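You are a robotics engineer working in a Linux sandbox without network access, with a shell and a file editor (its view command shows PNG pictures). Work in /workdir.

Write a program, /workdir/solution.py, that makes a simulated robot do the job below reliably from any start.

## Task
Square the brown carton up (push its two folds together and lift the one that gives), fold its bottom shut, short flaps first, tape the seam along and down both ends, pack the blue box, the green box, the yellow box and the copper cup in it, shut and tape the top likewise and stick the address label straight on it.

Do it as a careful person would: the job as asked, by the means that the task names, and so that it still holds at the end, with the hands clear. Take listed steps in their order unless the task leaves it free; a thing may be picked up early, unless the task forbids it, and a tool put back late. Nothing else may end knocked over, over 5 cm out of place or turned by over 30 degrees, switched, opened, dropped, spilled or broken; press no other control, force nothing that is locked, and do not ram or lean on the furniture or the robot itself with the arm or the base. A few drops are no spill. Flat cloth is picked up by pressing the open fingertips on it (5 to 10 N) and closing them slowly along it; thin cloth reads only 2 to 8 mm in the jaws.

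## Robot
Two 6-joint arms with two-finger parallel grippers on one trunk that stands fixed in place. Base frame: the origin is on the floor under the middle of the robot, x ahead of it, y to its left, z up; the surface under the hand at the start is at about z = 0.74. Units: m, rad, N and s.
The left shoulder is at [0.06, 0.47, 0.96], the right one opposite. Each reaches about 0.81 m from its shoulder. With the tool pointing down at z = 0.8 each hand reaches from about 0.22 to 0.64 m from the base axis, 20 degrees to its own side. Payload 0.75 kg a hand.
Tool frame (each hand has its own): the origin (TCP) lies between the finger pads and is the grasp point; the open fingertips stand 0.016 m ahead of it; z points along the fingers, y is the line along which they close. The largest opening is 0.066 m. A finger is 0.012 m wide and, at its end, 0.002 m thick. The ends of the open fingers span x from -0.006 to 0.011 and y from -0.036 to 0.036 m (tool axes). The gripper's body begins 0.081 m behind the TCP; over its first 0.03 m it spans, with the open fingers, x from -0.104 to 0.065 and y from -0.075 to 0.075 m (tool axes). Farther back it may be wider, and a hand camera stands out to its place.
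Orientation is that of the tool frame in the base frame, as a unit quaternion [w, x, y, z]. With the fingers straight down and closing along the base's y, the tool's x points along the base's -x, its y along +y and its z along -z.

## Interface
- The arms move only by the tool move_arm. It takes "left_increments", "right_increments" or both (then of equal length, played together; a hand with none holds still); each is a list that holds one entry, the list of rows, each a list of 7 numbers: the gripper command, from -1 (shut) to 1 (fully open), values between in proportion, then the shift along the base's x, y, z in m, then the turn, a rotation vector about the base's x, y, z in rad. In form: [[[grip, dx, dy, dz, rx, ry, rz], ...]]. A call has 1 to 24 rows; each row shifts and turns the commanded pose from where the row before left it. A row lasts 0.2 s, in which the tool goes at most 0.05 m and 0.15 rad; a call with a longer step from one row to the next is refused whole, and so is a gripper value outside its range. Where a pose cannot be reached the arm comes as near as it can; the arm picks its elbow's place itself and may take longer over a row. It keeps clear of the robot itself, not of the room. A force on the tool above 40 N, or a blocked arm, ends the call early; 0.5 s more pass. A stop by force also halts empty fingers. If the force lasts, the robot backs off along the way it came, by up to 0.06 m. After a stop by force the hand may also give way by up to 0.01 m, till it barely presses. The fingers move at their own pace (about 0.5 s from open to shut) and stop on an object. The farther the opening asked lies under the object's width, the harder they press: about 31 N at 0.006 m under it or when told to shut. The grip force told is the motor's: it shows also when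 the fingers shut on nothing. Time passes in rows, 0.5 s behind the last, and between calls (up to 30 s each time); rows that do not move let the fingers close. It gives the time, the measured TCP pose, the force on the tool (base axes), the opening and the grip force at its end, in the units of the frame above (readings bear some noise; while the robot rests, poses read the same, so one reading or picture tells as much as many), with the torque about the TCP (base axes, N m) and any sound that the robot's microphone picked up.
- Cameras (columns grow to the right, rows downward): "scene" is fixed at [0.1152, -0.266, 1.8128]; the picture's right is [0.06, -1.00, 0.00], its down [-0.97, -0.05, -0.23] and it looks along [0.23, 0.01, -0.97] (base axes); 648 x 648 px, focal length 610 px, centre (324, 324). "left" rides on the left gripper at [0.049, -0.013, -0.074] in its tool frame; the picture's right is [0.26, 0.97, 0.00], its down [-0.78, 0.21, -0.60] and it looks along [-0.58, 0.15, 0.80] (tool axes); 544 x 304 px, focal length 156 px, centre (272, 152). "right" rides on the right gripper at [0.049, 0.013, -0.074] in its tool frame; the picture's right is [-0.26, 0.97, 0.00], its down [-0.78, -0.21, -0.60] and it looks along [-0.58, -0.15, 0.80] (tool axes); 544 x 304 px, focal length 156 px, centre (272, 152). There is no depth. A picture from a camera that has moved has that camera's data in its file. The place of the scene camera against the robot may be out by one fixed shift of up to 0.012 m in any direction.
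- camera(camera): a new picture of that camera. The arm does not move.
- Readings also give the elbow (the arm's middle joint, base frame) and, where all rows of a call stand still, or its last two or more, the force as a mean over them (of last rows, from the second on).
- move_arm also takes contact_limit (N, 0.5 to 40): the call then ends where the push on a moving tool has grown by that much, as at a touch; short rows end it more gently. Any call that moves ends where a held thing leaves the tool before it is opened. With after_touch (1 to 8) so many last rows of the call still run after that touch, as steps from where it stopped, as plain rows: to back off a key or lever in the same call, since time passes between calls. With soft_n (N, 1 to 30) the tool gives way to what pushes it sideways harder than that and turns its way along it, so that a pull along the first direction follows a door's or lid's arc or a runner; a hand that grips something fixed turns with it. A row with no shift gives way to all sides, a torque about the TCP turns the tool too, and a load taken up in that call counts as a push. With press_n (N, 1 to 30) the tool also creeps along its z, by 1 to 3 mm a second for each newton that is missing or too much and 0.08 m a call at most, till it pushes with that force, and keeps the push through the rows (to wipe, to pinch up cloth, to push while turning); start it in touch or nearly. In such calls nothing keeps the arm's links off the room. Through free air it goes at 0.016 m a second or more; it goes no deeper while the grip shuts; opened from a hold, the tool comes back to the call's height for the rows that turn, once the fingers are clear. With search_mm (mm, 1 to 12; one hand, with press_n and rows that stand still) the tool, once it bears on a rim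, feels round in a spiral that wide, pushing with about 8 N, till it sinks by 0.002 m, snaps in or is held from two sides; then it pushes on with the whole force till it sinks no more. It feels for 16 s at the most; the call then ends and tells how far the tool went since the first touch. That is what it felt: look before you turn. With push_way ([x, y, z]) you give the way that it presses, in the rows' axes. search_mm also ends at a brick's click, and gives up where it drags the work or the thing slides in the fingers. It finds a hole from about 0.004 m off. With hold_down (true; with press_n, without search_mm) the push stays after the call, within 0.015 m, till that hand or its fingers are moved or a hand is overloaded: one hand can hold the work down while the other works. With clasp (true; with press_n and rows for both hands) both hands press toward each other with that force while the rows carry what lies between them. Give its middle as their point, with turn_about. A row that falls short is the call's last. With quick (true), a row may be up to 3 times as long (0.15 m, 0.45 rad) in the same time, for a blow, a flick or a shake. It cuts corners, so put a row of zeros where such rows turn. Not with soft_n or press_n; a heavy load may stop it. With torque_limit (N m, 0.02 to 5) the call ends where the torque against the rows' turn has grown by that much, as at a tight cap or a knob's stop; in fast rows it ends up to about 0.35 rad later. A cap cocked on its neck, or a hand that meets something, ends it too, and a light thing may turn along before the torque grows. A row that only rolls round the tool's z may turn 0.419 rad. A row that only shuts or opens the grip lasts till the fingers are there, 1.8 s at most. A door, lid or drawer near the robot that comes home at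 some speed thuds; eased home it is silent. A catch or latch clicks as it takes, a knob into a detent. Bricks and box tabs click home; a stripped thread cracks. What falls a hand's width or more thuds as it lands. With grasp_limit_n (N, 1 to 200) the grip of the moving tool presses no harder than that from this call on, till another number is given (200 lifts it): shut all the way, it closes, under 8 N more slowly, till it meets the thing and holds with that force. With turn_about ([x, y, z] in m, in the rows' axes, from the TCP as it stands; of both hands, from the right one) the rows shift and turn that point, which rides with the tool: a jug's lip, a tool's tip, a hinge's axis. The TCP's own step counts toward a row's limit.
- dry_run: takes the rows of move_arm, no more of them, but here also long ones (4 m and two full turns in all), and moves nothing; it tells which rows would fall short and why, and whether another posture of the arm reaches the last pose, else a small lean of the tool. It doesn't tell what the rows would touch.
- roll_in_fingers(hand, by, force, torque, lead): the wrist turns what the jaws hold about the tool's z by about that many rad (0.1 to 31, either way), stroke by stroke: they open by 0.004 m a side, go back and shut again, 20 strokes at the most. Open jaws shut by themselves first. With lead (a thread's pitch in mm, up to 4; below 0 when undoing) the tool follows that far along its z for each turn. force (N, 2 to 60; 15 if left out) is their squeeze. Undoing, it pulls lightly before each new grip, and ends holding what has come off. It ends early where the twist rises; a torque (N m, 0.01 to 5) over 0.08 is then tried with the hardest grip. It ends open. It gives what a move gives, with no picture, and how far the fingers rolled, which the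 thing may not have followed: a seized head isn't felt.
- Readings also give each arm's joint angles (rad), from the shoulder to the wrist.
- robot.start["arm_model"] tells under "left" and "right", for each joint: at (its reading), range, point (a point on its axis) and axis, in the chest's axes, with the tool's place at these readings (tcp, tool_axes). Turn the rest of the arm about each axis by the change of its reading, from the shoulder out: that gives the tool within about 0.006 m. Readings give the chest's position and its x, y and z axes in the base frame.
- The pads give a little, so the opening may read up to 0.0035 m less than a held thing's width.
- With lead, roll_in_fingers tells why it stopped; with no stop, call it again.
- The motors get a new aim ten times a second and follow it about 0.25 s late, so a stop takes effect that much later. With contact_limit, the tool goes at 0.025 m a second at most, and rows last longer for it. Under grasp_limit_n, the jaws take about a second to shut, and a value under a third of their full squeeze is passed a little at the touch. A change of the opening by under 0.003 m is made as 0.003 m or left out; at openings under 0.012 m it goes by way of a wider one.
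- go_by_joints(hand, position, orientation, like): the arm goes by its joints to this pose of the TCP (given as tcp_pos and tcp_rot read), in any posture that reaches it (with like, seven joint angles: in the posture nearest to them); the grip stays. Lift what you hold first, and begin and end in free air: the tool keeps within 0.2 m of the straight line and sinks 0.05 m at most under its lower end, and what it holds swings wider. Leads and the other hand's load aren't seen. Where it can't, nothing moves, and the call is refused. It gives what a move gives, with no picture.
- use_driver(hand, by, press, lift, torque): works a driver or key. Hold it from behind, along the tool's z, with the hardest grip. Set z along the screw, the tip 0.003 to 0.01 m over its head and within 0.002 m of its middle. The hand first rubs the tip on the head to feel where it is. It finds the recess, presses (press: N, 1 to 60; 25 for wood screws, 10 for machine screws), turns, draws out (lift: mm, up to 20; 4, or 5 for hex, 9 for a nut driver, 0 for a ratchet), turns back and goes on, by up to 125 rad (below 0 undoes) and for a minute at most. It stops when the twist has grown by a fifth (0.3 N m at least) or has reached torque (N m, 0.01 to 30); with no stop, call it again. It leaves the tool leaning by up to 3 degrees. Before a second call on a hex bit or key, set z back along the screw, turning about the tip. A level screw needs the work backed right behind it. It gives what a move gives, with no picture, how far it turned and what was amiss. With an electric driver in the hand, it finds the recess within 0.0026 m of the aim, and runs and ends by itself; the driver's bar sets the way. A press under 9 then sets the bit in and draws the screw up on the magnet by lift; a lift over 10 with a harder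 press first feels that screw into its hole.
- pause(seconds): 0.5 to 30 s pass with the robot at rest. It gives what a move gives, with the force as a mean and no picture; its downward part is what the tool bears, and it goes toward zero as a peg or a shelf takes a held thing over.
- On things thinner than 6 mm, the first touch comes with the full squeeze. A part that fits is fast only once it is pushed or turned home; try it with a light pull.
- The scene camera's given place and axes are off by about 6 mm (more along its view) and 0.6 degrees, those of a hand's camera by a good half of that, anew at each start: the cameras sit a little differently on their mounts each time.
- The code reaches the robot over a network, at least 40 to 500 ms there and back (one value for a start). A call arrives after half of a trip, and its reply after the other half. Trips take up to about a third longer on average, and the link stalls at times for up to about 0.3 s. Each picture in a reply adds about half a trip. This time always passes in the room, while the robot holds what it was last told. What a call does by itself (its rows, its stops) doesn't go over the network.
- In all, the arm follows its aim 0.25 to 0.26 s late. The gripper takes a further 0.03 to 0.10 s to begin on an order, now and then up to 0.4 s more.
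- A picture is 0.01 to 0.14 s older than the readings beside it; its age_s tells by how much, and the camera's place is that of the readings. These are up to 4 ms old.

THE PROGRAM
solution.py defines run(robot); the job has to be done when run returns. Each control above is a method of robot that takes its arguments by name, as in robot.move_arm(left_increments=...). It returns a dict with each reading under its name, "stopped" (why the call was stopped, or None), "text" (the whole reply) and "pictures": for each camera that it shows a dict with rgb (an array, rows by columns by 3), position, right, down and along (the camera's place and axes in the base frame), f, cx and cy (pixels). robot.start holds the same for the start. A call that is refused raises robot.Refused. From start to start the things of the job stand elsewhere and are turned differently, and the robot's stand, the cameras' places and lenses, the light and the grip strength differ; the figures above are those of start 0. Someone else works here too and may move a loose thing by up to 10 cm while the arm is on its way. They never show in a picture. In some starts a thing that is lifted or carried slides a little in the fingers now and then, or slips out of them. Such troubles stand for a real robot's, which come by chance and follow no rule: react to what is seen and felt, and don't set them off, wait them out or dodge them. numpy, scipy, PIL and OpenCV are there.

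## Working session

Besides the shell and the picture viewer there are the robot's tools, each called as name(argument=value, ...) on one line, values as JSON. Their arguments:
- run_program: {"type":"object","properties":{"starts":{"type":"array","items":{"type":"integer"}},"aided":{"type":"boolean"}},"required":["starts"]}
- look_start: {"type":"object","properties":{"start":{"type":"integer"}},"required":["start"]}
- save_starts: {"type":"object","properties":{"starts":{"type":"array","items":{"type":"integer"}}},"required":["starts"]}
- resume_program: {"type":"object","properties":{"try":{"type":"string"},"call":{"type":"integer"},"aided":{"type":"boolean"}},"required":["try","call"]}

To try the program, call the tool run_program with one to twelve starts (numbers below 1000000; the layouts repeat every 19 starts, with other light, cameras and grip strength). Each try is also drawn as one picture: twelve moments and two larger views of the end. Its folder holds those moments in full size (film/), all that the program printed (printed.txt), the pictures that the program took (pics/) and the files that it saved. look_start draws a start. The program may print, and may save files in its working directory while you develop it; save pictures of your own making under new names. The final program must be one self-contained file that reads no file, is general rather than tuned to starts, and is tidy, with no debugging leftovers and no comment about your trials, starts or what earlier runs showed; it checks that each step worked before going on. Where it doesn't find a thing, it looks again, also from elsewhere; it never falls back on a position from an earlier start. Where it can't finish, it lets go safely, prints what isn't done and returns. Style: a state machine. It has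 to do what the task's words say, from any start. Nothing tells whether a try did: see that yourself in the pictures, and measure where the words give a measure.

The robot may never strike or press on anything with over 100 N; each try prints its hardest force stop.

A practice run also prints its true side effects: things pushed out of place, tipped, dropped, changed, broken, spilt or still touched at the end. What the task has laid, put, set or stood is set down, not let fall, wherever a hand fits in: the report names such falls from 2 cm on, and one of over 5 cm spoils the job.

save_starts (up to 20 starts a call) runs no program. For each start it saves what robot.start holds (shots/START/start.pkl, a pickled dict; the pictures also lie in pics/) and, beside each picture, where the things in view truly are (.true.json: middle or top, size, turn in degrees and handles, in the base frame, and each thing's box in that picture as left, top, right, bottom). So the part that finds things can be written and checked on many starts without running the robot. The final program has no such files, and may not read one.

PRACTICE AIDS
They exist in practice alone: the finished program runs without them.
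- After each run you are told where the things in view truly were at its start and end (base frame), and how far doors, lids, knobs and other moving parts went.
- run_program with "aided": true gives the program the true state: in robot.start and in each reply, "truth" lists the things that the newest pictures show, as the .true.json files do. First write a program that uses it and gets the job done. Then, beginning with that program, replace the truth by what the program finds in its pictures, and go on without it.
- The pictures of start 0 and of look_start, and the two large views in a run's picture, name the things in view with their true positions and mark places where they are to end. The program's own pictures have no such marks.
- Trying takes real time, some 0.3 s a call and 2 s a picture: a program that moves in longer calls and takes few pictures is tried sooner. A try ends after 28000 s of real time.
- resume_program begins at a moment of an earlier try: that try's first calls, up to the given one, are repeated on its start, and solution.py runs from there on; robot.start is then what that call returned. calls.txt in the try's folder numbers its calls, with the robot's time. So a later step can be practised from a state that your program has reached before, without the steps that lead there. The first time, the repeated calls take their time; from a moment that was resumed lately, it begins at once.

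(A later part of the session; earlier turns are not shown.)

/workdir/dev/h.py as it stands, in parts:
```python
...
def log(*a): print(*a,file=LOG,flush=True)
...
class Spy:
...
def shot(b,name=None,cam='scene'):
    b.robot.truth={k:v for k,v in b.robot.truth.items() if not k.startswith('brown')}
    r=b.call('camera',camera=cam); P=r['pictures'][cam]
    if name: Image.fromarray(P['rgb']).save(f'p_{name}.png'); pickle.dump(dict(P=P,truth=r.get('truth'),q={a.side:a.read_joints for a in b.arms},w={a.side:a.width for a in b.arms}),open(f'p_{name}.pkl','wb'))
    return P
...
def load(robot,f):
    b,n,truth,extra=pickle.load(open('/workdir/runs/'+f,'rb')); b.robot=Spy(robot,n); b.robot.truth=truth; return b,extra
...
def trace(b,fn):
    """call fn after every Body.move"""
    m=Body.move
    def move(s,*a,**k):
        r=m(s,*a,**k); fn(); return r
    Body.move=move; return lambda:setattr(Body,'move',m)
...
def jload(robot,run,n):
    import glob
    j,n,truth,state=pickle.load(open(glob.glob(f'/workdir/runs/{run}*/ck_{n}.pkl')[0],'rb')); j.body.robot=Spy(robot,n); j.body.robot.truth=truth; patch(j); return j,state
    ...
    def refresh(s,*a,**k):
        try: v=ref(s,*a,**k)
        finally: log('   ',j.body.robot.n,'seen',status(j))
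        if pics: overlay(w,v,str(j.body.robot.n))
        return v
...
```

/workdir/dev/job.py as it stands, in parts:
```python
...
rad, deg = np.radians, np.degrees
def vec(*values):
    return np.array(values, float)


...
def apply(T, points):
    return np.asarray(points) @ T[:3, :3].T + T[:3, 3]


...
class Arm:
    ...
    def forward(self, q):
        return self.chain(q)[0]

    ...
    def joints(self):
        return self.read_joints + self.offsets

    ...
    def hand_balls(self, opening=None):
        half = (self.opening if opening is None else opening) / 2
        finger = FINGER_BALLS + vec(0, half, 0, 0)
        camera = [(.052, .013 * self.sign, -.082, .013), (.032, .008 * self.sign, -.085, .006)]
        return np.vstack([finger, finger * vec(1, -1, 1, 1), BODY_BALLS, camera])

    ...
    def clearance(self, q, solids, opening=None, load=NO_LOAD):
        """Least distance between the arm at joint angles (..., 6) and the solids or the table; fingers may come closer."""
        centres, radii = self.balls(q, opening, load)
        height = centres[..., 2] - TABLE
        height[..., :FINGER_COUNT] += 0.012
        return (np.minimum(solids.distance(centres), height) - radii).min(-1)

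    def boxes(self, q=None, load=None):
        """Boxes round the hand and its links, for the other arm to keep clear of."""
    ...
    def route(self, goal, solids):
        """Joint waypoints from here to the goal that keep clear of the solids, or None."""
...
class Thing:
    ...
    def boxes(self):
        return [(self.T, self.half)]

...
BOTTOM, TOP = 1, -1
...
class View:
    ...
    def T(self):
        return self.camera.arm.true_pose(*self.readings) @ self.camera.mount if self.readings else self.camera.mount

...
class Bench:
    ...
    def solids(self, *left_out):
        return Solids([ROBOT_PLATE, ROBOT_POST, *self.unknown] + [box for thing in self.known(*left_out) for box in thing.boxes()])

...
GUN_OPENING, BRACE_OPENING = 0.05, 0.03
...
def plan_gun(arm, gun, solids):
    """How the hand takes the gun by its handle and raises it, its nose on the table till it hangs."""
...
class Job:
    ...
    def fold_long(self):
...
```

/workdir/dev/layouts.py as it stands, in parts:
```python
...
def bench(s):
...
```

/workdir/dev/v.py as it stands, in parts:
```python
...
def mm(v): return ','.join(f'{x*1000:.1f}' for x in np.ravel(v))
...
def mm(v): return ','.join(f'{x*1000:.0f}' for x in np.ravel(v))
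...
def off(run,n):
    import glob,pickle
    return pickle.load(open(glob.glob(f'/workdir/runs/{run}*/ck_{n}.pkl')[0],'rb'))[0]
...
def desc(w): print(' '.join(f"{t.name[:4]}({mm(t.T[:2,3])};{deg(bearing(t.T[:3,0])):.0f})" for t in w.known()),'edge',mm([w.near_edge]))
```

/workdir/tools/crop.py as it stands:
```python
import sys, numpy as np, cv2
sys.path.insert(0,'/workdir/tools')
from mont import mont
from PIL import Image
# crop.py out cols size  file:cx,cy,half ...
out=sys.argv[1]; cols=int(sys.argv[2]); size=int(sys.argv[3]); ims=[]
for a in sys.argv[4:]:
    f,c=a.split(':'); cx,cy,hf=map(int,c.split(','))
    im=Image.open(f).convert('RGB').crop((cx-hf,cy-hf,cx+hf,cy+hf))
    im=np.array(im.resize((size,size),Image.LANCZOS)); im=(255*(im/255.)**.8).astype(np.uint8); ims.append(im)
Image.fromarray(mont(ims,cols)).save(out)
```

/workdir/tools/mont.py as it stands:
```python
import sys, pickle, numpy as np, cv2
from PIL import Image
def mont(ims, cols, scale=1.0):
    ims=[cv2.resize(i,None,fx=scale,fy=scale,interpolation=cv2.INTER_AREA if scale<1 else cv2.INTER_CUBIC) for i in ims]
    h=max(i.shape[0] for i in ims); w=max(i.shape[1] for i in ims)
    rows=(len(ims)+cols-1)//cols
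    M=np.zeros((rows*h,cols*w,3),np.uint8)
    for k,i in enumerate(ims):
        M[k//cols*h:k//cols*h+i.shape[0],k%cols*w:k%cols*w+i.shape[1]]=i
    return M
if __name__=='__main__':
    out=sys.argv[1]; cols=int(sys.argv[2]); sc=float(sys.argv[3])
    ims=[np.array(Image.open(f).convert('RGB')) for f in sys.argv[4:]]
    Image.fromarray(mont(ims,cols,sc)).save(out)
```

run_program(starts=[19,24], aided=true)

```text
start 19: the program ran to its end; ended at 692 s after 451 calls; force stops 1, the hardest at 46 N; side effects: none; picture: runs/107_start19/film.png
truly, at the start (base frame, m): brown carton middle [0.371, -0.263, 0.742], turned -81.0 degrees; blue box middle [0.393, 0.156, 0.756], turned 113.0 degrees; brown carton inside top [0.327, -0.271, 0.818], turned -81.0 degrees; green box middle [0.287, -0.033, 0.754], turned 15.0 degrees; yellow box middle [0.393, -0.022, 0.752], turned 109.0 degrees; copper cup middle [0.239, 0.062, 0.761], turned 165.0 degrees; address label middle [0.525, 0.078, 0.815], turned -94.0 degrees; label feeder middle [0.551, 0.076, 0.777], turned -94.0 degrees; brown carton left wall middle [0.365, -0.229, 0.748], turned to 2.0 degrees (shut 90.0, open 0.0); brown carton left bottom flap middle [0.281, -0.243, 0.748], turned to 0.0 degrees (shut 90.0, open 0.0); brown carton front bottom flap middle [0.283, -0.278, 0.742], turned to 0.0 degrees (shut 90.0, open 0.0); brown carton back wall middle [0.395, -0.411, 0.751], turned to 178.0 degrees (shut 90.0, open 0.0); brown carton back bottom flap middle [0.308, -0.426, 0.751], turned to 0.0 degrees (shut 90.0, open 0.0); brown carton left top flap middle [0.449, -0.215, 0.748], turned to 0.0 degrees (shut 90.0, open 0.0); brown carton front top flap middle [0.458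, -0.249, 0.742], turned to 0.0 degrees (shut 90.0, open 0.0); brown carton back top flap middle [0.483, -0.396, 0.751], turned to 0.0 degrees (shut 90.0, open 0.0)
truly, at the end (base frame, m): brown carton middle [0.372, -0.481, 0.916], turned -172.0 degrees; blue box middle [0.393, 0.156, 0.756], turned 113.0 degrees; green box middle [0.27, 0.204, 0.754], turned 120.0 degrees; yellow box middle [0.343, 0.274, 0.752], turned 0.0 degrees; copper cup middle [0.239, 0.062, 0.761], turned 165.0 degrees; address label middle [0.525, 0.078, 0.815], turned -94.0 degrees; brown carton front bottom flap middle [0.383, -0.565, 0.915], turned to 37.4 degrees (shut 90.0, open 0.0); brown carton right bottom flap middle [0.305, -0.558, 0.853], turned to 87.7 degrees (shut 90.0, open 0.0); brown carton right wall middle [0.26, -0.517, 0.841], turned to 87.4 degrees (shut 90.0, open 0.0); brown carton front top flap middle [0.36, -0.397, 0.892], turned to 1.1 degrees (shut 90.0, open 0.0); brown carton right top flap middle [0.25, -0.436, 0.819], turned to 1.3 degrees (shut 90.0, open 0.0); brown carton left bottom flap middle [0.451, -0.537, 0.856], turned to 88.8 degrees (shut 90.0, open 0.0); brown carton back bottom flap middle [0.383, -0.608, 0.789], turned to -3.2 degrees (shut 90.0, open 0.0); brown carton back wall middle [0.371, -0.522, 0.768], turned to 92.6 degrees (shut 90.0, open 0.0); brown carton left wall middle [0.482, -0.486, 0.842], turned to 87.4 degrees (shut 90.0, open 0.0); brown carton back top flap middle [0.359, -0.436, 0.748], turned to 5.8 degrees (shut 90.0, open 0.0)
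truly, parts that move: brown carton left wall turns from 90 (shut) to 0 (open) degrees: 2 at the start, 2 to 135 on the way, 87.4 at the end; brown carton left bottom flap turns from 90 (shut) to 0 (open) degrees: 0 at the start, 0 to 153.2 on the way, 88.8 at the end; brown carton front bottom flap turns from 90 (shut) to 0 (open) degrees: 0 at the start, -7.2 to 81.8 on the way, 37.4 at the end; brown carton back wall turns from 90 (shut) to 0 (open) degrees: 178 at the start, 45 to 178 on the way, 92.6 at the end; brown carton back bottom flap turns from 90 (shut) to 0 (open) degrees: 0 at the start, -26.2 to 33.3 on the way, -3.2 at the end; brown carton left top flap turns from 90 (shut) to 0 (open) degrees: 0 at the start, 0 to 0 on the way, -0 at the end; brown carton front top flap turns from 90 (shut) to 0 (open) degrees: 0 at the start, -0.1 to 3.6 on the way, 1.1 at the end; brown carton back top flap turns from 90 (shut) to 0 (open) degrees: 0 at the start, -2.7 to 18.4 on the way, 5.8 at the end

start 24: the program ran to its end; ended at 555 s after 398 calls; force stops 1, the hardest at 47 N; side effects: none; picture: runs/107_start24/film.png
truly, at the start (base frame, m): brown carton middle [0.388, -0.101, 0.742], turned -83.0 degrees; blue box middle [0.302, 0.337, 0.756], turned -96.0 degrees; brown carton inside top [0.343, -0.107, 0.818], turned -83.0 degrees; green box middle [0.367, 0.07, 0.754], turned 172.0 degrees; yellow box middle [0.415, 0.248, 0.752], turned -93.0 degrees; copper cup middle [0.296, 0.196, 0.761], turned -71.0 degrees; address label middle [0.52, 0.185, 0.815], turned -56.0 degrees; brown carton left wall middle [0.383, -0.067, 0.748], turned to 2.0 degrees (shut 90.0, open 0.0); brown carton back wall middle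 [0.407, -0.25, 0.751], turned to 178.0 degrees (shut 90.0, open 0.0); brown carton front top flap middle [0.476, -0.09, 0.742], turned to 0.0 degrees (shut 90.0, open 0.0); brown carton left top flap middle [0.467, -0.056, 0.748], turned to 0.0 degrees (shut 90.0, open 0.0); brown carton front bottom flap middle [0.299, -0.113, 0.742], turned to 0.0 degrees (shut 90.0, open 0.0); brown carton left bottom flap middle [0.299, -0.078, 0.748], turned to 0.0 degrees (shut 90.0, open 0.0); brown carton back top flap middle [0.495, -0.239, 0.751], turned to 0.0 degrees (shut 90.0, open 0.0); brown carton back bottom flap middle [0.319, -0.262, 0.751], turned to 0.0 degrees (shut 90.0, open 0.0); leaflet middle [0.681, -0.146, 0.873], turned -87.0 degrees
truly, at the end (base frame, m): brown carton middle [0.214, -0.375, 0.866], turned -71.0 degrees; blue box middle [0.302, 0.337, 0.756], turned -96.0 degrees; brown carton inside top [0.286, -0.35, 0.911], turned -71.0 degrees; green box middle [0.41, 0.351, 0.754], turned 0.0 degrees; yellow box middle [0.415, 0.248, 0.752], turned -93.0 degrees; copper cup middle [0.296, 0.196, 0.761], turned -71.0 degrees; address label middle [0.52, 0.185, 0.815], turned -56.0 degrees; brown carton front bottom flap middle [0.241, -0.365, 0.941], turned to 50.1 degrees (shut 90.0, open 0.0); brown carton right bottom flap middle [0.312, -0.421, 0.914], turned to 88.3 degrees (shut 90.0, open 0.0); brown carton right wall middle [0.323, -0.457, 0.866], turned to 88.6 degrees (shut 90.0, open 0.0); brown carton back bottom flap middle [0.331, -0.338, 0.94], turned to 53.2 degrees (shut 90.0, open 0.0); brown carton left bottom flap middle [0.262, -0.282, 0.914], turned to 88.7 degrees (shut 90.0, open 0.0); brown carton right top flap middle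 [0.323, -0.456, 0.781], turned to 1.5 degrees (shut 90.0, open 0.0); brown carton back wall middle [0.36, -0.328, 0.866], turned to 91.4 degrees (shut 90.0, open 0.0); brown carton front top flap middle [0.218, -0.373, 0.778], turned to 6.9 degrees (shut 90.0, open 0.0); red tape gun middle [0.373, -0.492, 0.769], turned -5.0 degrees
truly, parts that move: brown carton left wall turns from 90 (shut) to 0 (open) degrees: 2 at the start, 2 to 135 on the way, 88.6 at the end; brown carton back wall turns from 90 (shut) to 0 (open) degrees: 178 at the start, 45 to 178 on the way, 91.4 at the end; brown carton front top flap turns from 90 (shut) to 0 (open) degrees: 0 at the start, -1.5 to 18.7 on the way, 6.9 at the end; brown carton left top flap turns from 90 (shut) to 0 (open) degrees: 0 at the start, -1.4 to 0.4 on the way, -1.4 at the end; brown carton front bottom flap turns from 90 (shut) to 0 (open) degrees: 0 at the start, -3 to 87.4 on the way, 50.1 at the end; brown carton left bottom flap turns from 90 (shut) to 0 (open) degrees: 0 at the start, 0 to 153.1 on the way, 88.7 at the end; brown carton back top flap turns from 90 (shut) to 0 (open) degrees: 0 at the start, -6.7 to 3.3 on the way, -0.9 at the end; brown carton back bottom flap turns from 90 (shut) to 0 (open) degrees: 0 at the start, -6 to 90.4 on the way, 53.2 at the end
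```

```bash
cd /workdir; tools/sm 2
```

```text
== 107_start19
survey:0 square:101 fold_short:252 fold_long:324 fetch_gun:397 
  ! 400 go_by_joints stopped (right hand): the force on the tool passed its limit at 46 N (the readings are fro []
  SETBACK 400 the right arm was stopped on its way ['fetch_gun', 'take_gun', 'reach', 'travel', 'go_by_joints']
check_flaps:409 fold_long:416 
  SETBACK 424 the carton is not where it was ['fold_long', 'bring', 'g', 'slide', 'confirm']
check_flaps:430 
  SETBACK 434 the carton is not to be seen ['check_flaps', 'fit_flaps', 'refresh', 'refresh']
check_flaps:437 
  SETBACK 439 the carton is not to be seen ['check_flaps', 'fit_flaps', 'refresh', 'refresh']
check_flaps:442 
  SETBACK 444 the carton is not to be seen ['check_flaps', 'fit_flaps', 'refresh', 'refresh']
check_flaps:447 
  SETBACK 449 the carton is not to be seen ['check_flaps', 'fit_flaps', 'refresh', 'refresh']
450 END check_flaps cart(-12,-79;-8) labe(-2,3;0) tape(-25,94;4) gree(-2,2;0) yell(-3,4;0) blue(-2,4;-0) copp(-3,4;31) leaf(3,-4;-3)
real 407 s
== 107_start24
survey:0 square:92 fold_short:215 fold_long:284 fetch_gun:357 
  ! 359 go_by_joints stopped (right hand): the force on the tool passed its limit at 47 N (the readings are fro []
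  SETBACK 359 the right arm was stopped on its way ['fetch_gun', 'take_gun', 'reach', 'travel', 'go_by_joints']
check_flaps:368 
  SETBACK 376 the carton is not to be seen ['check_flaps', 'fit_flaps', 'refresh', 'refresh']
check_flaps:379 
  SETBACK 381 the carton is not to be seen ['check_flaps', 'fit_flaps', 'refresh', 'refresh']
check_flaps:384 
  SETBACK 386 the carton is not to be seen ['check_flaps', 'fit_flaps', 'refresh', 'refresh']
check_flaps:389 
  SETBACK 391 the carton is not to be seen ['check_flaps', 'fit_flaps', 'refresh', 'refresh']
check_flaps:394 
  SETBACK 396 the carton is not to be seen ['check_flaps', 'fit_flaps', 'refresh', 'refresh']
397 END check_flaps cart(125,98;28) labe(3,-2;-0) tape(-10,25;13) gree(2,-1;0) yell(3,-0;1) blue(3,-1;0) copp(3,-1;-82) leaf(7,-3;0)
real 353 s
```

```bash
cd /workdir; for d in runs/107*; do grep -n "" $d/log.txt | sed -n '/fold_long$/,/check_flaps$/p' | head -9 | cut -c1-220; done; sed -n '396,402p' runs/107_start19/calls.txt | cut -c1-260; ls runs/107_start19/pics | tail -22 | grep png | tr '\n' ' '; python3 tools/crop.py view/a.png 2 450 runs/107_start19/p_sb400.png:380,380,200 runs/107_start24/p_sb359.png:380,380,200
```

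```text
21:324 fold_long
22:    330 seen C(337,-124) y-88 r0 a91/90 s90,90,0,0 l-2,-1,-0,1 [lb90 rb89] err cart(-4,2;0)
23:  > 330 pinch_and_lead right
24:355 fold_long
25:    360 seen C(360,-221) y-42 r0 a90/89 s90,90,0,0 l-2,-1,-1,1 [lb90 rb88] err cart(-3,2;-0)
26:397 fetch_gun
27:  ! 400 go_by_joints stopped (right hand): the force on the tool passed its limit at 46 N (the readings are fro []
28:  SETBACK 400 the right arm was stopped on its way ['fetch_gun', 'take_gun', 'reach', 'travel', 'go_by_joints']
29:409 check_flaps
18:284 fold_long
19:    290 seen C(364,-53) y-92 r0 a89/89 s90,90,0,0 l-2,-0,1,0 [lb89 rb88] err cart(3,-2;0)
20:  > 290 pinch_and_lead right
21:317 fold_long
22:    320 seen C(359,-222) y-42 r0 a91/91 s90,90,0,0 l-2,0,0,-0 [lb89 rb88] err cart(2,-3;-0)
23:357 fetch_gun
24:  ! 359 go_by_joints stopped (right hand): the force on the tool passed its limit at 47 N (the readings are fro []
25:  SETBACK 359 the right arm was stopped on its way ['fetch_gun', 'take_gun', 'reach', 'travel', 'go_by_joints']
26:368 check_flaps
396 569.9 s move_arm
397 571.6 s move_arm
398 573.4 s move_arm
399 576.0 s go_by_joints
400 578.0 s go_by_joints
401 578.3 s camera
402 580.2 s move_arm
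472_scene.png 475_scene.png 476_scene.png 477_scene.png 480_scene.png 481_scene.png 482_scene.png 485_scene.png 486_scene.png 487_scene.png 488_scene.png 
```

View /workdir/view/a.png

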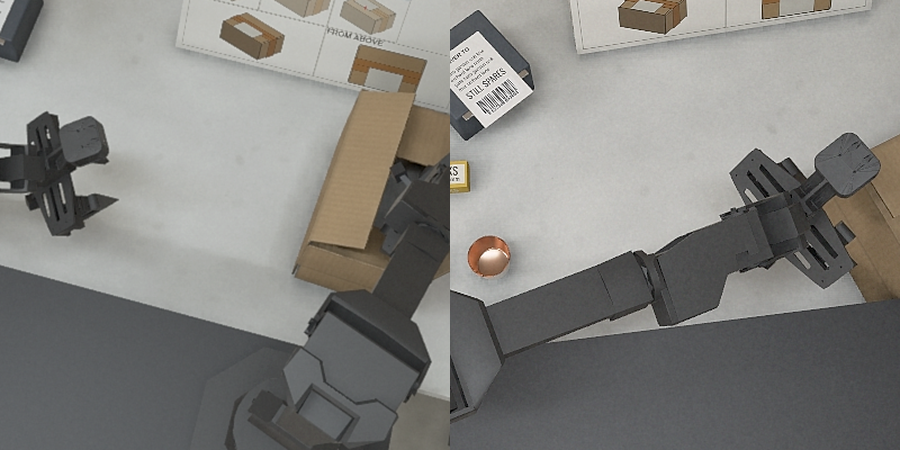

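```bash
cd /workdir; ls runs/107_start19/film runs/107_start24/film | tr '\n' ' '; for s in 19 24; do grep -n camera runs/107_start$s/calls.txt | awk -F: '$1>330&&$1<402{printf "%s ",$2}'; echo; ls runs/107_start$s/pics | grep png | awk -F_ '$1>350&&$1<445' | tr '\n' ' '; done
```

```text
runs/107_start19/film: 00_0s.png 01_46s.png 02_115s.png 03_183s.png 04_305s.png 05_425s.png 06_540s.png 07_601s.png 08_645s.png 09_663s.png 10_691s.png 11_692s.png  runs/107_start24/film: 00_0s.png 01_42s.png 02_88s.png 03_149s.png 04_208s.png 05_305s.png 06_423s.png 07_488s.png 08_504s.png 09_527s.png 10_544s.png 11_555s.png 339 498.7 s camera 360 523.9 s camera 372 539.6 s camera 389 559.9 s camera 401 578.3 s camera 
367_scene.png 376_scene.png 397_scene.png 409_scene.png 426_scene.png 438_scene.png 332 437.2 s camera 349 455.1 s camera 360 469.3 s camera 375 487.8 s camera 376 490.4 s camera 377 498.5 s camera 380 501.6 s camera 381 504.3 s camera 382 512.9 s camera 385 515.8 s camera 386 518.4 s camera 387 527.1 s camera 390 529.9 s camera 391 532.5 s camera 392 540.6 s camera 395 543.5 s camera 396 546.2 s camera 397 554.9 s camera 398 555.3 s camera 
353_scene.png 365_scene.png 382_scene.png 393_scene.png 408_scene.png 409_scene.png 410_scene.png 413_scene.png 414_scene.png 415_scene.png 418_scene.png 419_scene.png 420_scene.png 423_scene.png 424_scene.png 425_scene.png 428_scene.png 429_scene.png 430_scene.png 431_scene.png 
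```

```bash
cd /workdir; python3 tools/crop.py view/a.png 3 340 runs/107_start19/pics/409_scene.png:324,330,170 runs/107_start19/pics/426_scene.png:324,330,170 runs/107_start19/pics/438_scene.png:324,330,170 runs/107_start24/pics/365_scene.png:324,330,170 runs/107_start24/pics/382_scene.png:324,330,170 runs/107_start24/pics/393_scene.png:324,330,170
```

```text
(no output)
```

View /workdir/view/a.png

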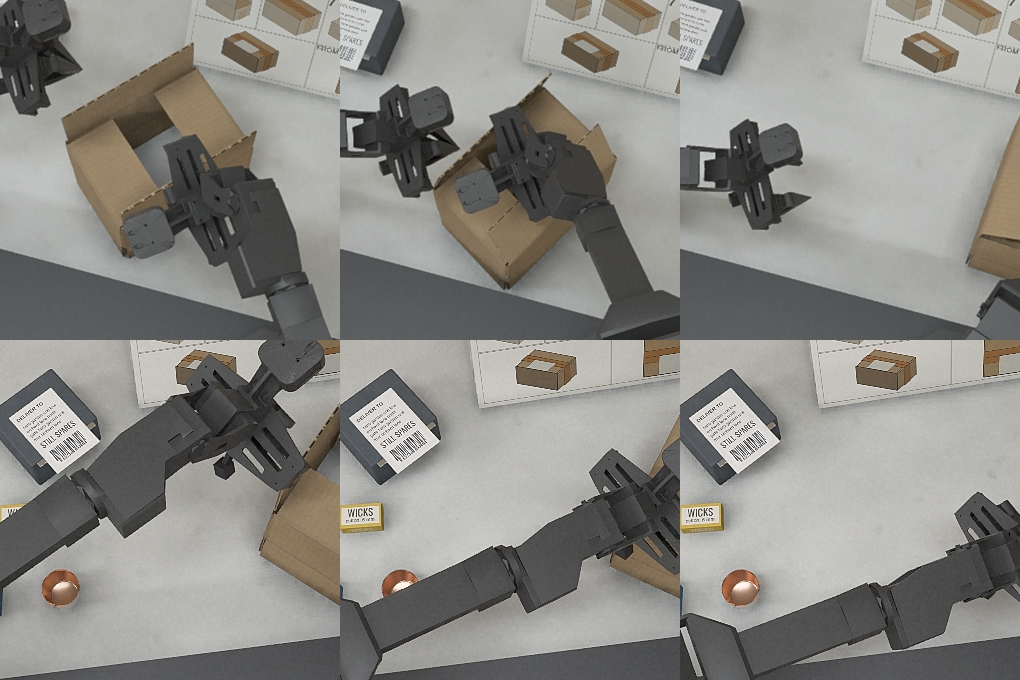

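```bash
cd /workdir; python3 tools/crop.py view/a.png 3 340 runs/107_start24/pics/365_scene.png:520,330,128 runs/107_start24/pics/382_scene.png:520,330,128 runs/107_start24/pics/393_scene.png:520,330,128; cat > /tmp/t.py <<'EOF'
from v import *
for r,n0,n in(('107_start19',355,397),('107_start24',317,357)):
    j=off(r,n); w=j.bench; a=w.body.right; desc(w); F=np.linalg.inv(w.carton.seam_frame)
    print('tip',mm(apply(F,a.tip)),'left',mm(apply(F,w.body.left.tip)),deg(a.joints))
    ch=plan_gun(a,w.gun,w.solids(w.gun)); a.opening=GUN_OPENING; R=a.route(ch.joints[0],w.solids()+w.body.left.boxes()); print([deg(q).round() for q in R])
    q=np.linspace(a.joints,R[0],9); print(mm(a.clearance(q,w.solids())),[mm(apply(F,T[:3,3])) for T in a.forward(q)[::2]])
    print(mm(w.body.left.hand_balls()[:0]), ' '.join(f"{k.split()[2][0]}{k.split()[3][0]}{t['now']:.0f}" for k,t in pickle.load(open(f'/workdir/runs/{r}/ck_{n}.pkl','rb'))[2].items() if k.endswith('flap')))
EOF
tools/py /tmp/t.py
```

```text
cart(360,-221;-42) labe(549,79;176) tape(394,-602;7) gree(268,206;120) yell(340,278;-0) blue(391,160;113) copp(236,66;16) leaf(588,-410;-3) edge 192
tip -23,-84,58 left -65,-6,-37 [  27.08  -24.55  131.69   25.96   53.83 -117.68]
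[array([-33.,   4., 131.,   0.,  45., 140.])]
54,40,33,41,65,88,64,49,43 ['-23,-91,73', '71,-115,33', '151,-170,-5', '206,-249,-43', '230,-340,-79']
 lb89 fb32 bb10 lt-0 ft1 bt-2 rb88 rt-0
cart(359,-229;-35) labe(544,197;-146) tape(363,-467;8) gree(412,350;0) yell(418,248;88) blue(305,336;84) copp(299,195;27) leaf(592,-154;3) edge 196
tip -33,-73,59 left -72,-15,4 [  28.61  -24.08  131.25   25.03   52.68 -115.62]
[array([ -6.,  -9., 146.,   0.,  42., 161.])]
49,37,31,35,46,64,60,52,43 ['-34,-80,74', '17,-114,28', '55,-160,-13', '78,-213,-49', '85,-268,-79']
 ft10 lt-0 fb28 lb90 bt-5 bb90 rb90 rt-0
```

View /workdir/view/a.png

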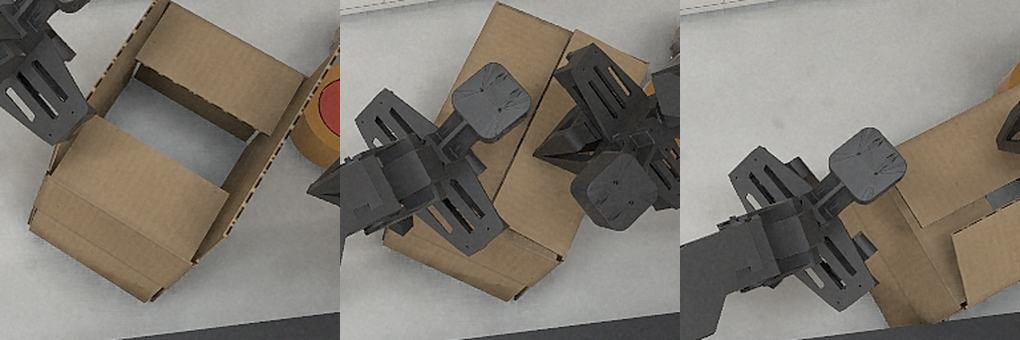

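```bash
cd /workdir; cat >> dev/h.py <<'EOF'

def flap_trace(j,pics=(),cam='scene'):
    w=j.bench; b=j.body; F=np.linalg.inv(w.carton.seam_frame); k=[0]
    def fn():
        T=b.robot.truth; e='bottom' if w.carton.upper_end==BOTTOM else 'top'; o='top' if e=='bottom' else 'bottom'
        fl=lambda e:' '.join(f"{T[n]['now']:.0f}" if n in T else '-' for x in('front','back','left','right') for n in[f'brown carton {x} {e} flap'])
        c=T['brown carton']; log(' ',k[0],b.robot.n,'L',mm(apply(F,b.left.tip)),'R',mm(apply(F,b.right.tip)),'|',fl(e),'|',fl(o),'| c',mm(apply(F,vec(*c['centre']))),'y%.0f t%s'%(c['yaw'],c['tilt']))
        if k[0] in pics: shot(b,f'k{k[0]}',cam)
        k[0]+=1
    return trace(b,fn),fn
EOF
cat > solution.py <<'EOF'
import sys; sys.path.insert(0,'/workdir/dev')
from h import *
def run(robot):
    r,n=('107_start19',355) if robot.start['clock']>500 else ('107_start24',317)
    j,s=jload(robot,r,n); j.bench.refresh(); un,fn=flap_trace(j); j.fold_long(); fn()
EOF
```

```text
(no output)
```

resume_program(try="107_start24", call=317, aided=true)

```text
start 24: the program ran to its end; ended at 467 s after 41 calls; force stops 0; side effects: spares carton back bottom is still touched; spares carton front bottom is still touched; picture: runs/108_start24/film.png
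truly, at the start (base frame, m): brown carton middle [0.388, -0.101, 0.742], turned -83.0 degrees; blue box middle [0.302, 0.337, 0.756], turned -96.0 degrees; brown carton inside top [0.343, -0.107, 0.818], turned -83.0 degrees; green box middle [0.367, 0.07, 0.754], turned 172.0 degrees; yellow box middle [0.415, 0.248, 0.752], turned -93.0 degrees; copper cup middle [0.296, 0.196, 0.761], turned -71.0 degrees; address label middle [0.52, 0.185, 0.815], turned -56.0 degrees; brown carton left wall middle [0.383, -0.067, 0.748], turned to 2.0 degrees (shut 90.0, open 0.0); brown carton back wall middle [0.407, -0.25, 0.751], turned to 178.0 degrees (shut 90.0, open 0.0); brown carton front top flap middle [0.476, -0.09, 0.742], turned to 0.0 degrees (shut 90.0, open 0.0); brown carton left top flap middle [0.467, -0.056, 0.748], turned to 0.0 degrees (shut 90.0, open 0.0); brown carton front bottom flap middle [0.299, -0.113, 0.742], turned to 0.0 degrees (shut 90.0, open 0.0); brown carton left bottom flap middle [0.299, -0.078, 0.748], turned to 0.0 degrees (shut 90.0, open 0.0); brown carton back top flap middle [0.495, -0.239, 0.751], turned to 0.0 degrees (shut 90.0, open 0.0); brown carton back bottom flap middle [0.319, -0.262, 0.751], turned to 0.0 degrees (shut 90.0, open 0.0); leaflet middle [0.681, -0.146, 0.873], turned -87.0 degrees
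truly, at the end (base frame, m): brown carton middle [0.279, -0.32, 0.864], turned -36.0 degrees; blue box middle [0.302, 0.337, 0.756], turned -96.0 degrees; green box middle [0.41, 0.351, 0.754], turned 0.0 degrees; yellow box middle [0.415, 0.248, 0.752], turned -93.0 degrees; copper cup middle [0.296, 0.196, 0.761], turned -71.0 degrees; address label middle [0.52, 0.185, 0.815], turned -56.0 degrees; brown carton left bottom flap middle [0.262, -0.213, 0.912], turned to 90.0 degrees (shut 90.0, open 0.0); brown carton front bottom flap middle [0.29, -0.305, 0.947], turned to 32.0 degrees (shut 90.0, open 0.0); brown carton back bottom flap middle [0.342, -0.224, 0.916], turned to 90.3 degrees (shut 90.0, open 0.0); brown carton left wall middle [0.231, -0.191, 0.865], turned to 91.8 degrees (shut 90.0, open 0.0); brown carton back wall middle [0.365, -0.193, 0.866], turned to 88.2 degrees (shut 90.0, open 0.0); brown carton right bottom flap middle [0.381, -0.301, 0.912], turned to 90.0 degrees (shut 90.0, open 0.0); brown carton left top flap middle [0.232, -0.19, 0.78], turned to -0.0 degrees (shut 90.0, open 0.0); brown carton back top flap middle [0.368, -0.188, 0.777], turned to -7.3 degrees (shut 90.0, open 0.0); brown carton front top flap middle [0.285, -0.311, 0.777], turned to 15.2 degrees (shut 90.0, open 0.0); brown carton right top flap middle [0.413, -0.321, 0.78], turned to -0.0 degrees (shut 90.0, open 0.0)
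truly, parts that move: brown carton left wall turns from 90 (shut) to 0 (open) degrees: 2 at the start, 2 to 135 on the way, 91.8 at the end; brown carton back wall turns from 90 (shut) to 0 (open) degrees: 178 at the start, 45 to 178 on the way, 88.2 at the end; brown carton front top flap turns from 90 (shut) to 0 (open) degrees: 0 at the start, -0.6 to 15.2 on the way, 15.2 at the end; brown carton left top flap turns from 90 (shut) to 0 (open) degrees: 0 at the start, 0 to 0 on the way, -0 at the end; brown carton front bottom flap turns from 90 (shut) to 0 (open) degrees: 0 at the start, -3 to 89.3 on the way, 32 at the end; brown carton left bottom flap turns from 90 (shut) to 0 (open) degrees: 0 at the start, 0 to 153.1 on the way, 90 at the end; brown carton back top flap turns from 90 (shut) to 0 (open) degrees: 0 at the start, -7.3 to 1.5 on the way, -7.3 at the end; brown carton back bottom flap turns from 90 (shut) to 0 (open) degrees: 0 at the start, -6 to 90.3 on the way, 90.3 at the end
```

resume_program(try="107_start19", call=355, aided=true)

```text
start 19: the program ran to its end; ended at 572 s after 43 calls; force stops 0; side effects: spares carton back bottom is still touched; spares carton front bottom is still touched; picture: runs/109_start19/film.png
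truly, at the start (base frame, m): brown carton middle [0.371, -0.263, 0.742], turned -81.0 degrees; blue box middle [0.393, 0.156, 0.756], turned 113.0 degrees; brown carton inside top [0.327, -0.271, 0.818], turned -81.0 degrees; green box middle [0.287, -0.033, 0.754], turned 15.0 degrees; yellow box middle [0.393, -0.022, 0.752], turned 109.0 degrees; copper cup middle [0.239, 0.062, 0.761], turned 165.0 degrees; address label middle [0.525, 0.078, 0.815], turned -94.0 degrees; label feeder middle [0.551, 0.076, 0.777], turned -94.0 degrees; brown carton left wall middle [0.365, -0.229, 0.748], turned to 2.0 degrees (shut 90.0, open 0.0); brown carton left bottom flap middle [0.281, -0.243, 0.748], turned to 0.0 degrees (shut 90.0, open 0.0); brown carton front bottom flap middle [0.283, -0.278, 0.742], turned to 0.0 degrees (shut 90.0, open 0.0); brown carton back wall middle [0.395, -0.411, 0.751], turned to 178.0 degrees (shut 90.0, open 0.0); brown carton back bottom flap middle [0.308, -0.426, 0.751], turned to 0.0 degrees (shut 90.0, open 0.0); brown carton left top flap middle [0.449, -0.215, 0.748], turned to 0.0 degrees (shut 90.0, open 0.0); brown carton front top flap middle [0.458, -0.249, 0.742], turned to 0.0 degrees (shut 90.0, open 0.0); brown carton back top flap middle [0.483, -0.396, 0.751], turned to 0.0 degrees (shut 90.0, open 0.0)
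truly, at the end (base frame, m): brown carton middle [0.292, -0.325, 0.863], turned -37.0 degrees; blue box middle [0.393, 0.156, 0.756], turned 113.0 degrees; brown carton inside top [0.338, -0.264, 0.909], turned -37.0 degrees; green box middle [0.27, 0.204, 0.754], turned 120.0 degrees; yellow box middle [0.343, 0.274, 0.752], turned 0.0 degrees; copper cup middle [0.239, 0.062, 0.761], turned 165.0 degrees; address label middle [0.525, 0.078, 0.815], turned -94.0 degrees; brown carton left bottom flap middle [0.279, -0.219, 0.911], turned to 90.0 degrees (shut 90.0, open 0.0); brown carton front bottom flap middle [0.303, -0.309, 0.946], turned to 32.5 degrees (shut 90.0, open 0.0); brown carton back bottom flap middle [0.36, -0.233, 0.915], turned to 90.3 degrees (shut 90.0, open 0.0); brown carton left wall middle [0.249, -0.195, 0.864], turned to 90.3 degrees (shut 90.0, open 0.0); brown carton back wall middle [0.384, -0.202, 0.866], turned to 89.7 degrees (shut 90.0, open 0.0); brown carton right bottom flap middle [0.396, -0.309, 0.911], turned to 90.0 degrees (shut 90.0, open 0.0); brown carton left top flap middle [0.25, -0.194, 0.779], turned to -0.0 degrees (shut 90.0, open 0.0); brown carton back top flap middle [0.388, -0.196, 0.777], turned to -8.3 degrees (shut 90.0, open 0.0); brown carton front top flap middle [0.3, -0.314, 0.776], turned to 17.4 degrees (shut 90.0, open 0.0)
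truly, parts that move: brown carton left wall turns from 90 (shut) to 0 (open) degrees: 2 at the start, 2 to 135 on the way, 90.3 at the end; brown carton left bottom flap turns from 90 (shut) to 0 (open) degrees: 0 at the start, 0 to 153.2 on the way, 90 at the end; brown carton front bottom flap turns from 90 (shut) to 0 (open) degrees: 0 at the start, -7.2 to 89.2 on the way, 32.5 at the end; brown carton back wall turns from 90 (shut) to 0 (open) degrees: 178 at the start, 45 to 178 on the way, 89.7 at the end; brown carton back bottom flap turns from 90 (shut) to 0 (open) degrees: 0 at the start, -9.9 to 90.3 on the way, 90.3 at the end; brown carton left top flap turns from 90 (shut) to 0 (open) degrees: 0 at the start, 0 to 0 on the way, -0 at the end; brown carton front top flap turns from 90 (shut) to 0 (open) degrees: 0 at the start, -0.3 to 17.4 on the way, 17.4 at the end; brown carton back top flap turns from 90 (shut) to 0 (open) degrees: 0 at the start, -8.3 to 1.8 on the way, -8.3 at the end
```

```bash
cd /workdir; for d in $(ls -d runs/*|tail -2); do cat $d/log.txt; done
```

```text
  0 328 L -55,116,101 R 115,-360,184 | -0 -1 89 88 | -0 1 -0 -0 | c -2,-76,-52 y-42 t90
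  1 332 L -54,115,103 R -54,-108,115 | -0 -1 89 88 | -0 1 -0 -0 | c -2,-76,-52 y-42 t90
  2 335 L -55,115,30 R -56,-106,41 | -0 -1 89 88 | -0 1 -0 -0 | c -2,-76,-52 y-42 t90
  3 337 L -55,91,42 R -55,-91,48 | -0 -1 89 88 | -0 1 -0 -0 | c -2,-76,-52 y-42 t90
  4 339 L -54,73,49 R -55,-68,49 | 9 14 89 88 | -0 1 -0 -0 | c -2,-72,-51 y-40 t90
  5 341 L -52,54,46 R -55,-53,40 | 38 24 89 88 | 2 1 -0 -0 | c -0,-78,-52 y-38 t90
  6 343 L -54,35,37 R -54,-37,33 | 57 46 89 88 | 2 1 -0 -0 | c 1,-81,-52 y-37 t90
  7 345 L -55,22,23 R -42,-28,25 | 67 68 89 89 | 2 -0 -0 -0 | c 11,-82,-52 y-36 t90
  8 347 L -56,21,18 R -32,-24,17 | 75 74 89 89 | 2 -0 -0 -0 | c 11,-82,-52 y-36 t90
  9 349 L -57,20,5 R -23,-25,5 | 86 90 90 90 | 1 -0 -0 -0 | c 11,-80,-52 y-36 t90
  10 351 L -58,18,5 R -22,-26,4 | 87 90 90 90 | 1 -0 -0 -0 | c 11,-80,-52 y-36 t90
  11 352 L -58,13,5 R -21,-27,3 | 88 90 90 90 | 2 -0 -0 -0 | c 11,-82,-52 y-36 t90
  12 353 L -57,9,5 R -21,-27,3 | 88 90 90 90 | 6 -0 -0 -0 | c 12,-88,-52 y-36 t90
  13 354 L -62,-1,5 R -21,-27,2 | 89 90 90 90 | 6 -0 -0 -0 | c 14,-92,-52 y-34 t90
  14 356 L -64,-10,5 R -21,-28,2 | 89 90 90 90 | 7 -0 -0 -0 | c 15,-96,-52 y-32 t90
  15 358 L -65,-25,4 R -19,-85,58 | 32 90 90 90 | 11 -7 -0 -0 | c 8,-126,-54 y-36 t89
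  16 358 L -65,-25,4 R -19,-85,58 | 32 90 90 90 | 11 -7 -0 -0 | c 8,-126,-54 y-36 t89
  0 368 L -55,115,105 R 99,-366,187 | -1 -1 90 88 | -0 1 -0 -0 | c 3,-76,-52 y-42 t90
  1 372 L -54,114,105 R -54,-107,116 | -1 -1 90 88 | -0 1 -0 -0 | c 3,-76,-52 y-42 t90
  2 375 L -55,113,32 R -55,-106,40 | -1 -1 90 88 | -0 1 -0 -0 | c 3,-76,-52 y-42 t90
  3 377 L -55,90,48 R -56,-90,48 | -1 -1 90 88 | -0 1 -0 -0 | c 3,-76,-52 y-42 t90
  4 379 L -53,73,49 R -56,-68,48 | 10 14 89 88 | -0 1 -0 -0 | c 4,-71,-52 y-40 t90
  5 381 L -53,54,45 R -55,-51,44 | 36 27 89 88 | 1 -0 -0 -0 | c 5,-77,-52 y-39 t90
  6 383 L -55,30,33 R -55,-36,34 | 55 56 89 89 | 3 0 -0 -0 | c 6,-80,-52 y-39 t90
  7 385 L -56,25,26 R -42,-29,23 | 68 67 89 89 | 2 0 -0 -0 | c 16,-81,-52 y-39 t90
  8 387 L -56,23,13 R -31,-25,16 | 75 81 90 89 | 1 0 -0 -0 | c 17,-80,-52 y-39 t90
  9 389 L -56,20,6 R -22,-24,6 | 84 90 90 90 | 2 0 -0 -0 | c 16,-81,-52 y-39 t90
  10 391 L -58,18,6 R -21,-25,5 | 85 90 90 90 | 1 0 -0 -0 | c 17,-80,-52 y-39 t90
  11 392 L -59,15,6 R -21,-26,5 | 85 90 90 90 | 0 0 -0 -0 | c 17,-78,-52 y-40 t90
  12 393 L -59,8,6 R -21,-27,3 | 88 90 90 90 | 5 0 -0 -0 | c 17,-84,-52 y-39 t90
  13 394 L -61,-1,6 R -21,-27,2 | 89 90 90 90 | 5 0 -0 -0 | c 19,-93,-52 y-35 t90
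  14 396 L -64,-5,6 R -21,-27,2 | 89 90 90 90 | 5 0 -0 -0 | c 20,-95,-52 y-34 t90
  15 398 L -64,-18,4 R -21,-84,58 | 33 90 90 90 | 10 -8 -0 -0 | c 18,-123,-55 y-37 t89
  16 398 L -64,-18,4 R -21,-84,58 | 33 90 90 90 | 10 -8 -0 -0 | c 18,-123,-55 y-37 t89
```

```bash
cd /workdir; sed -i 's/j.bench.refresh(); un,fn=flap_trace(j)/un,fn=flap_trace(j,(2,4,5))/' solution.py
```

```text
(no output)
```

resume_program(try="107_start19", call=355, aided=true)

```text
start 19: the program ran to its end; ended at 572 s after 45 calls; force stops 0; side effects: spares carton back bottom is still touched; spares carton front bottom is still touched; picture: runs/110_start19/film.png
truly, at the start (base frame, m): brown carton middle [0.371, -0.263, 0.742], turned -81.0 degrees; blue box middle [0.393, 0.156, 0.756], turned 113.0 degrees; brown carton inside top [0.327, -0.271, 0.818], turned -81.0 degrees; green box middle [0.287, -0.033, 0.754], turned 15.0 degrees; yellow box middle [0.393, -0.022, 0.752], turned 109.0 degrees; copper cup middle [0.239, 0.062, 0.761], turned 165.0 degrees; address label middle [0.525, 0.078, 0.815], turned -94.0 degrees; label feeder middle [0.551, 0.076, 0.777], turned -94.0 degrees; brown carton left wall middle [0.365, -0.229, 0.748], turned to 2.0 degrees (shut 90.0, open 0.0); brown carton left bottom flap middle [0.281, -0.243, 0.748], turned to 0.0 degrees (shut 90.0, open 0.0); brown carton front bottom flap middle [0.283, -0.278, 0.742], turned to 0.0 degrees (shut 90.0, open 0.0); brown carton back wall middle [0.395, -0.411, 0.751], turned to 178.0 degrees (shut 90.0, open 0.0); brown carton back bottom flap middle [0.308, -0.426, 0.751], turned to 0.0 degrees (shut 90.0, open 0.0); brown carton left top flap middle [0.449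, -0.215, 0.748], turned to 0.0 degrees (shut 90.0, open 0.0); brown carton front top flap middle [0.458, -0.249, 0.742], turned to 0.0 degrees (shut 90.0, open 0.0); brown carton back top flap middle [0.483, -0.396, 0.751], turned to 0.0 degrees (shut 90.0, open 0.0)
truly, at the end (base frame, m): brown carton middle [0.291, -0.323, 0.866], turned -36.0 degrees; blue box middle [0.393, 0.156, 0.756], turned 113.0 degrees; brown carton inside top [0.336, -0.261, 0.911], turned -36.0 degrees; green box middle [0.27, 0.204, 0.754], turned 120.0 degrees; yellow box middle [0.343, 0.274, 0.752], turned 0.0 degrees; copper cup middle [0.239, 0.062, 0.761], turned 165.0 degrees; address label middle [0.525, 0.078, 0.815], turned -94.0 degrees; brown carton left bottom flap middle [0.276, -0.215, 0.913], turned to 90.0 degrees (shut 90.0, open 0.0); brown carton front bottom flap middle [0.313, -0.293, 0.927], turned to 74.3 degrees (shut 90.0, open 0.0); brown carton back bottom flap middle [0.356, -0.227, 0.917], turned to 90.3 degrees (shut 90.0, open 0.0); brown carton left wall middle [0.245, -0.193, 0.866], turned to 91.4 degrees (shut 90.0, open 0.0); brown carton back wall middle [0.379, -0.197, 0.866], turned to 88.6 degrees (shut 90.0, open 0.0); brown carton right bottom flap middle [0.394, -0.304, 0.913], turned to 90.0 degrees (shut 90.0, open 0.0); brown carton left top flap middle [0.245, -0.193, 0.781], turned to -0.0 degrees (shut 90.0, open 0.0); brown carton right wall middle [0.425, -0.326, 0.866], turned to 91.4 degrees (shut 90.0, open 0.0); brown carton front top flap middle [0.295, -0.318, 0.777], turned to 9.2 degrees (shut 90.0, open 0.0)
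truly, parts that move: brown carton left wall turns from 90 (shut) to 0 (open) degrees: 2 at the start, 2 to 92.4 on the way, 91.4 at the end; brown carton left bottom flap turns from 90 (shut) to 0 (open) degrees: 0 at the start, 0 to 90 on the way, 90 at the end; brown carton front bottom flap turns from 90 (shut) to 0 (open) degrees: 0 at the start, -1.3 to 88.8 on the way, 74.3 at the end; brown carton back wall turns from 90 (shut) to 0 (open) degrees: 178 at the start, 87.6 to 178 on the way, 88.6 at the end; brown carton back bottom flap turns from 90 (shut) to 0 (open) degrees: 0 at the start, -1 to 90.3 on the way, 90.3 at the end; brown carton left top flap turns from 90 (shut) to 0 (open) degrees: 0 at the start, 0 to 0 on the way, -0 at the end; brown carton front top flap turns from 90 (shut) to 0 (open) degrees: 0 at the start, 0 to 9.2 on the way, 9.2 at the end; brown carton back top flap turns from 90 (shut) to 0 (open) degrees: 0 at the start, -5.2 to 1 on the way, -5.2 at the end
```

```bash
cd /workdir; for d in $(ls -d runs/*|tail -1); do head -12 $d/log.txt; done
```

```text
  0 367 L -52,114,99 R 102,-367,187 | -1 -1 90 88 | -0 1 -0 -0 | c 5,-77,-52 y-42 t90
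  1 371 L -52,113,101 R -51,-108,115 | -1 -1 90 88 | -0 1 -0 -0 | c 5,-77,-52 y-42 t90
  2 374 L -52,113,31 R -52,-107,40 | -1 -1 90 88 | -0 1 -0 -0 | c 5,-77,-52 y-42 t90
  3 377 L -52,90,48 R -54,-90,47 | -1 -1 90 88 | -0 1 -0 - | c 5,-77,-52 y-42 t90
  4 379 L -50,73,48 R -52,-69,48 | 10 14 90 88 | -0 1 -0 - | c 5,-71,-52 y-40 t90
  5 382 L -52,51,45 R -53,-54,43 | 39 25 90 88 | 1 0 - - | c 7,-83,-52 y-39 t90
  6 385 L -52,29,38 R -52,-38,34 | 61 42 89 88 | 5 -1 -0 - | c 9,-92,-52 y-38 t90
  7 387 L -54,22,28 R -40,-29,23 | 72 58 89 89 | 4 -1 -0 - | c 13,-94,-52 y-38 t90
  8 389 L -55,19,12 R -29,-25,17 | 77 82 90 89 | 1 1 -0 - | c 19,-92,-52 y-38 t90
  9 391 L -55,19,6 R -20,-26,5 | 86 90 90 90 | 1 1 -0 - | c 18,-91,-52 y-38 t90
  10 393 L -55,16,6 R -19,-27,4 | 87 90 90 90 | 0 1 -0 - | c 19,-90,-52 y-38 t90
  11 394 L -55,11,6 R -19,-28,4 | 88 90 90 90 | 2 1 -0 - | c 19,-92,-52 y-39 t90
```

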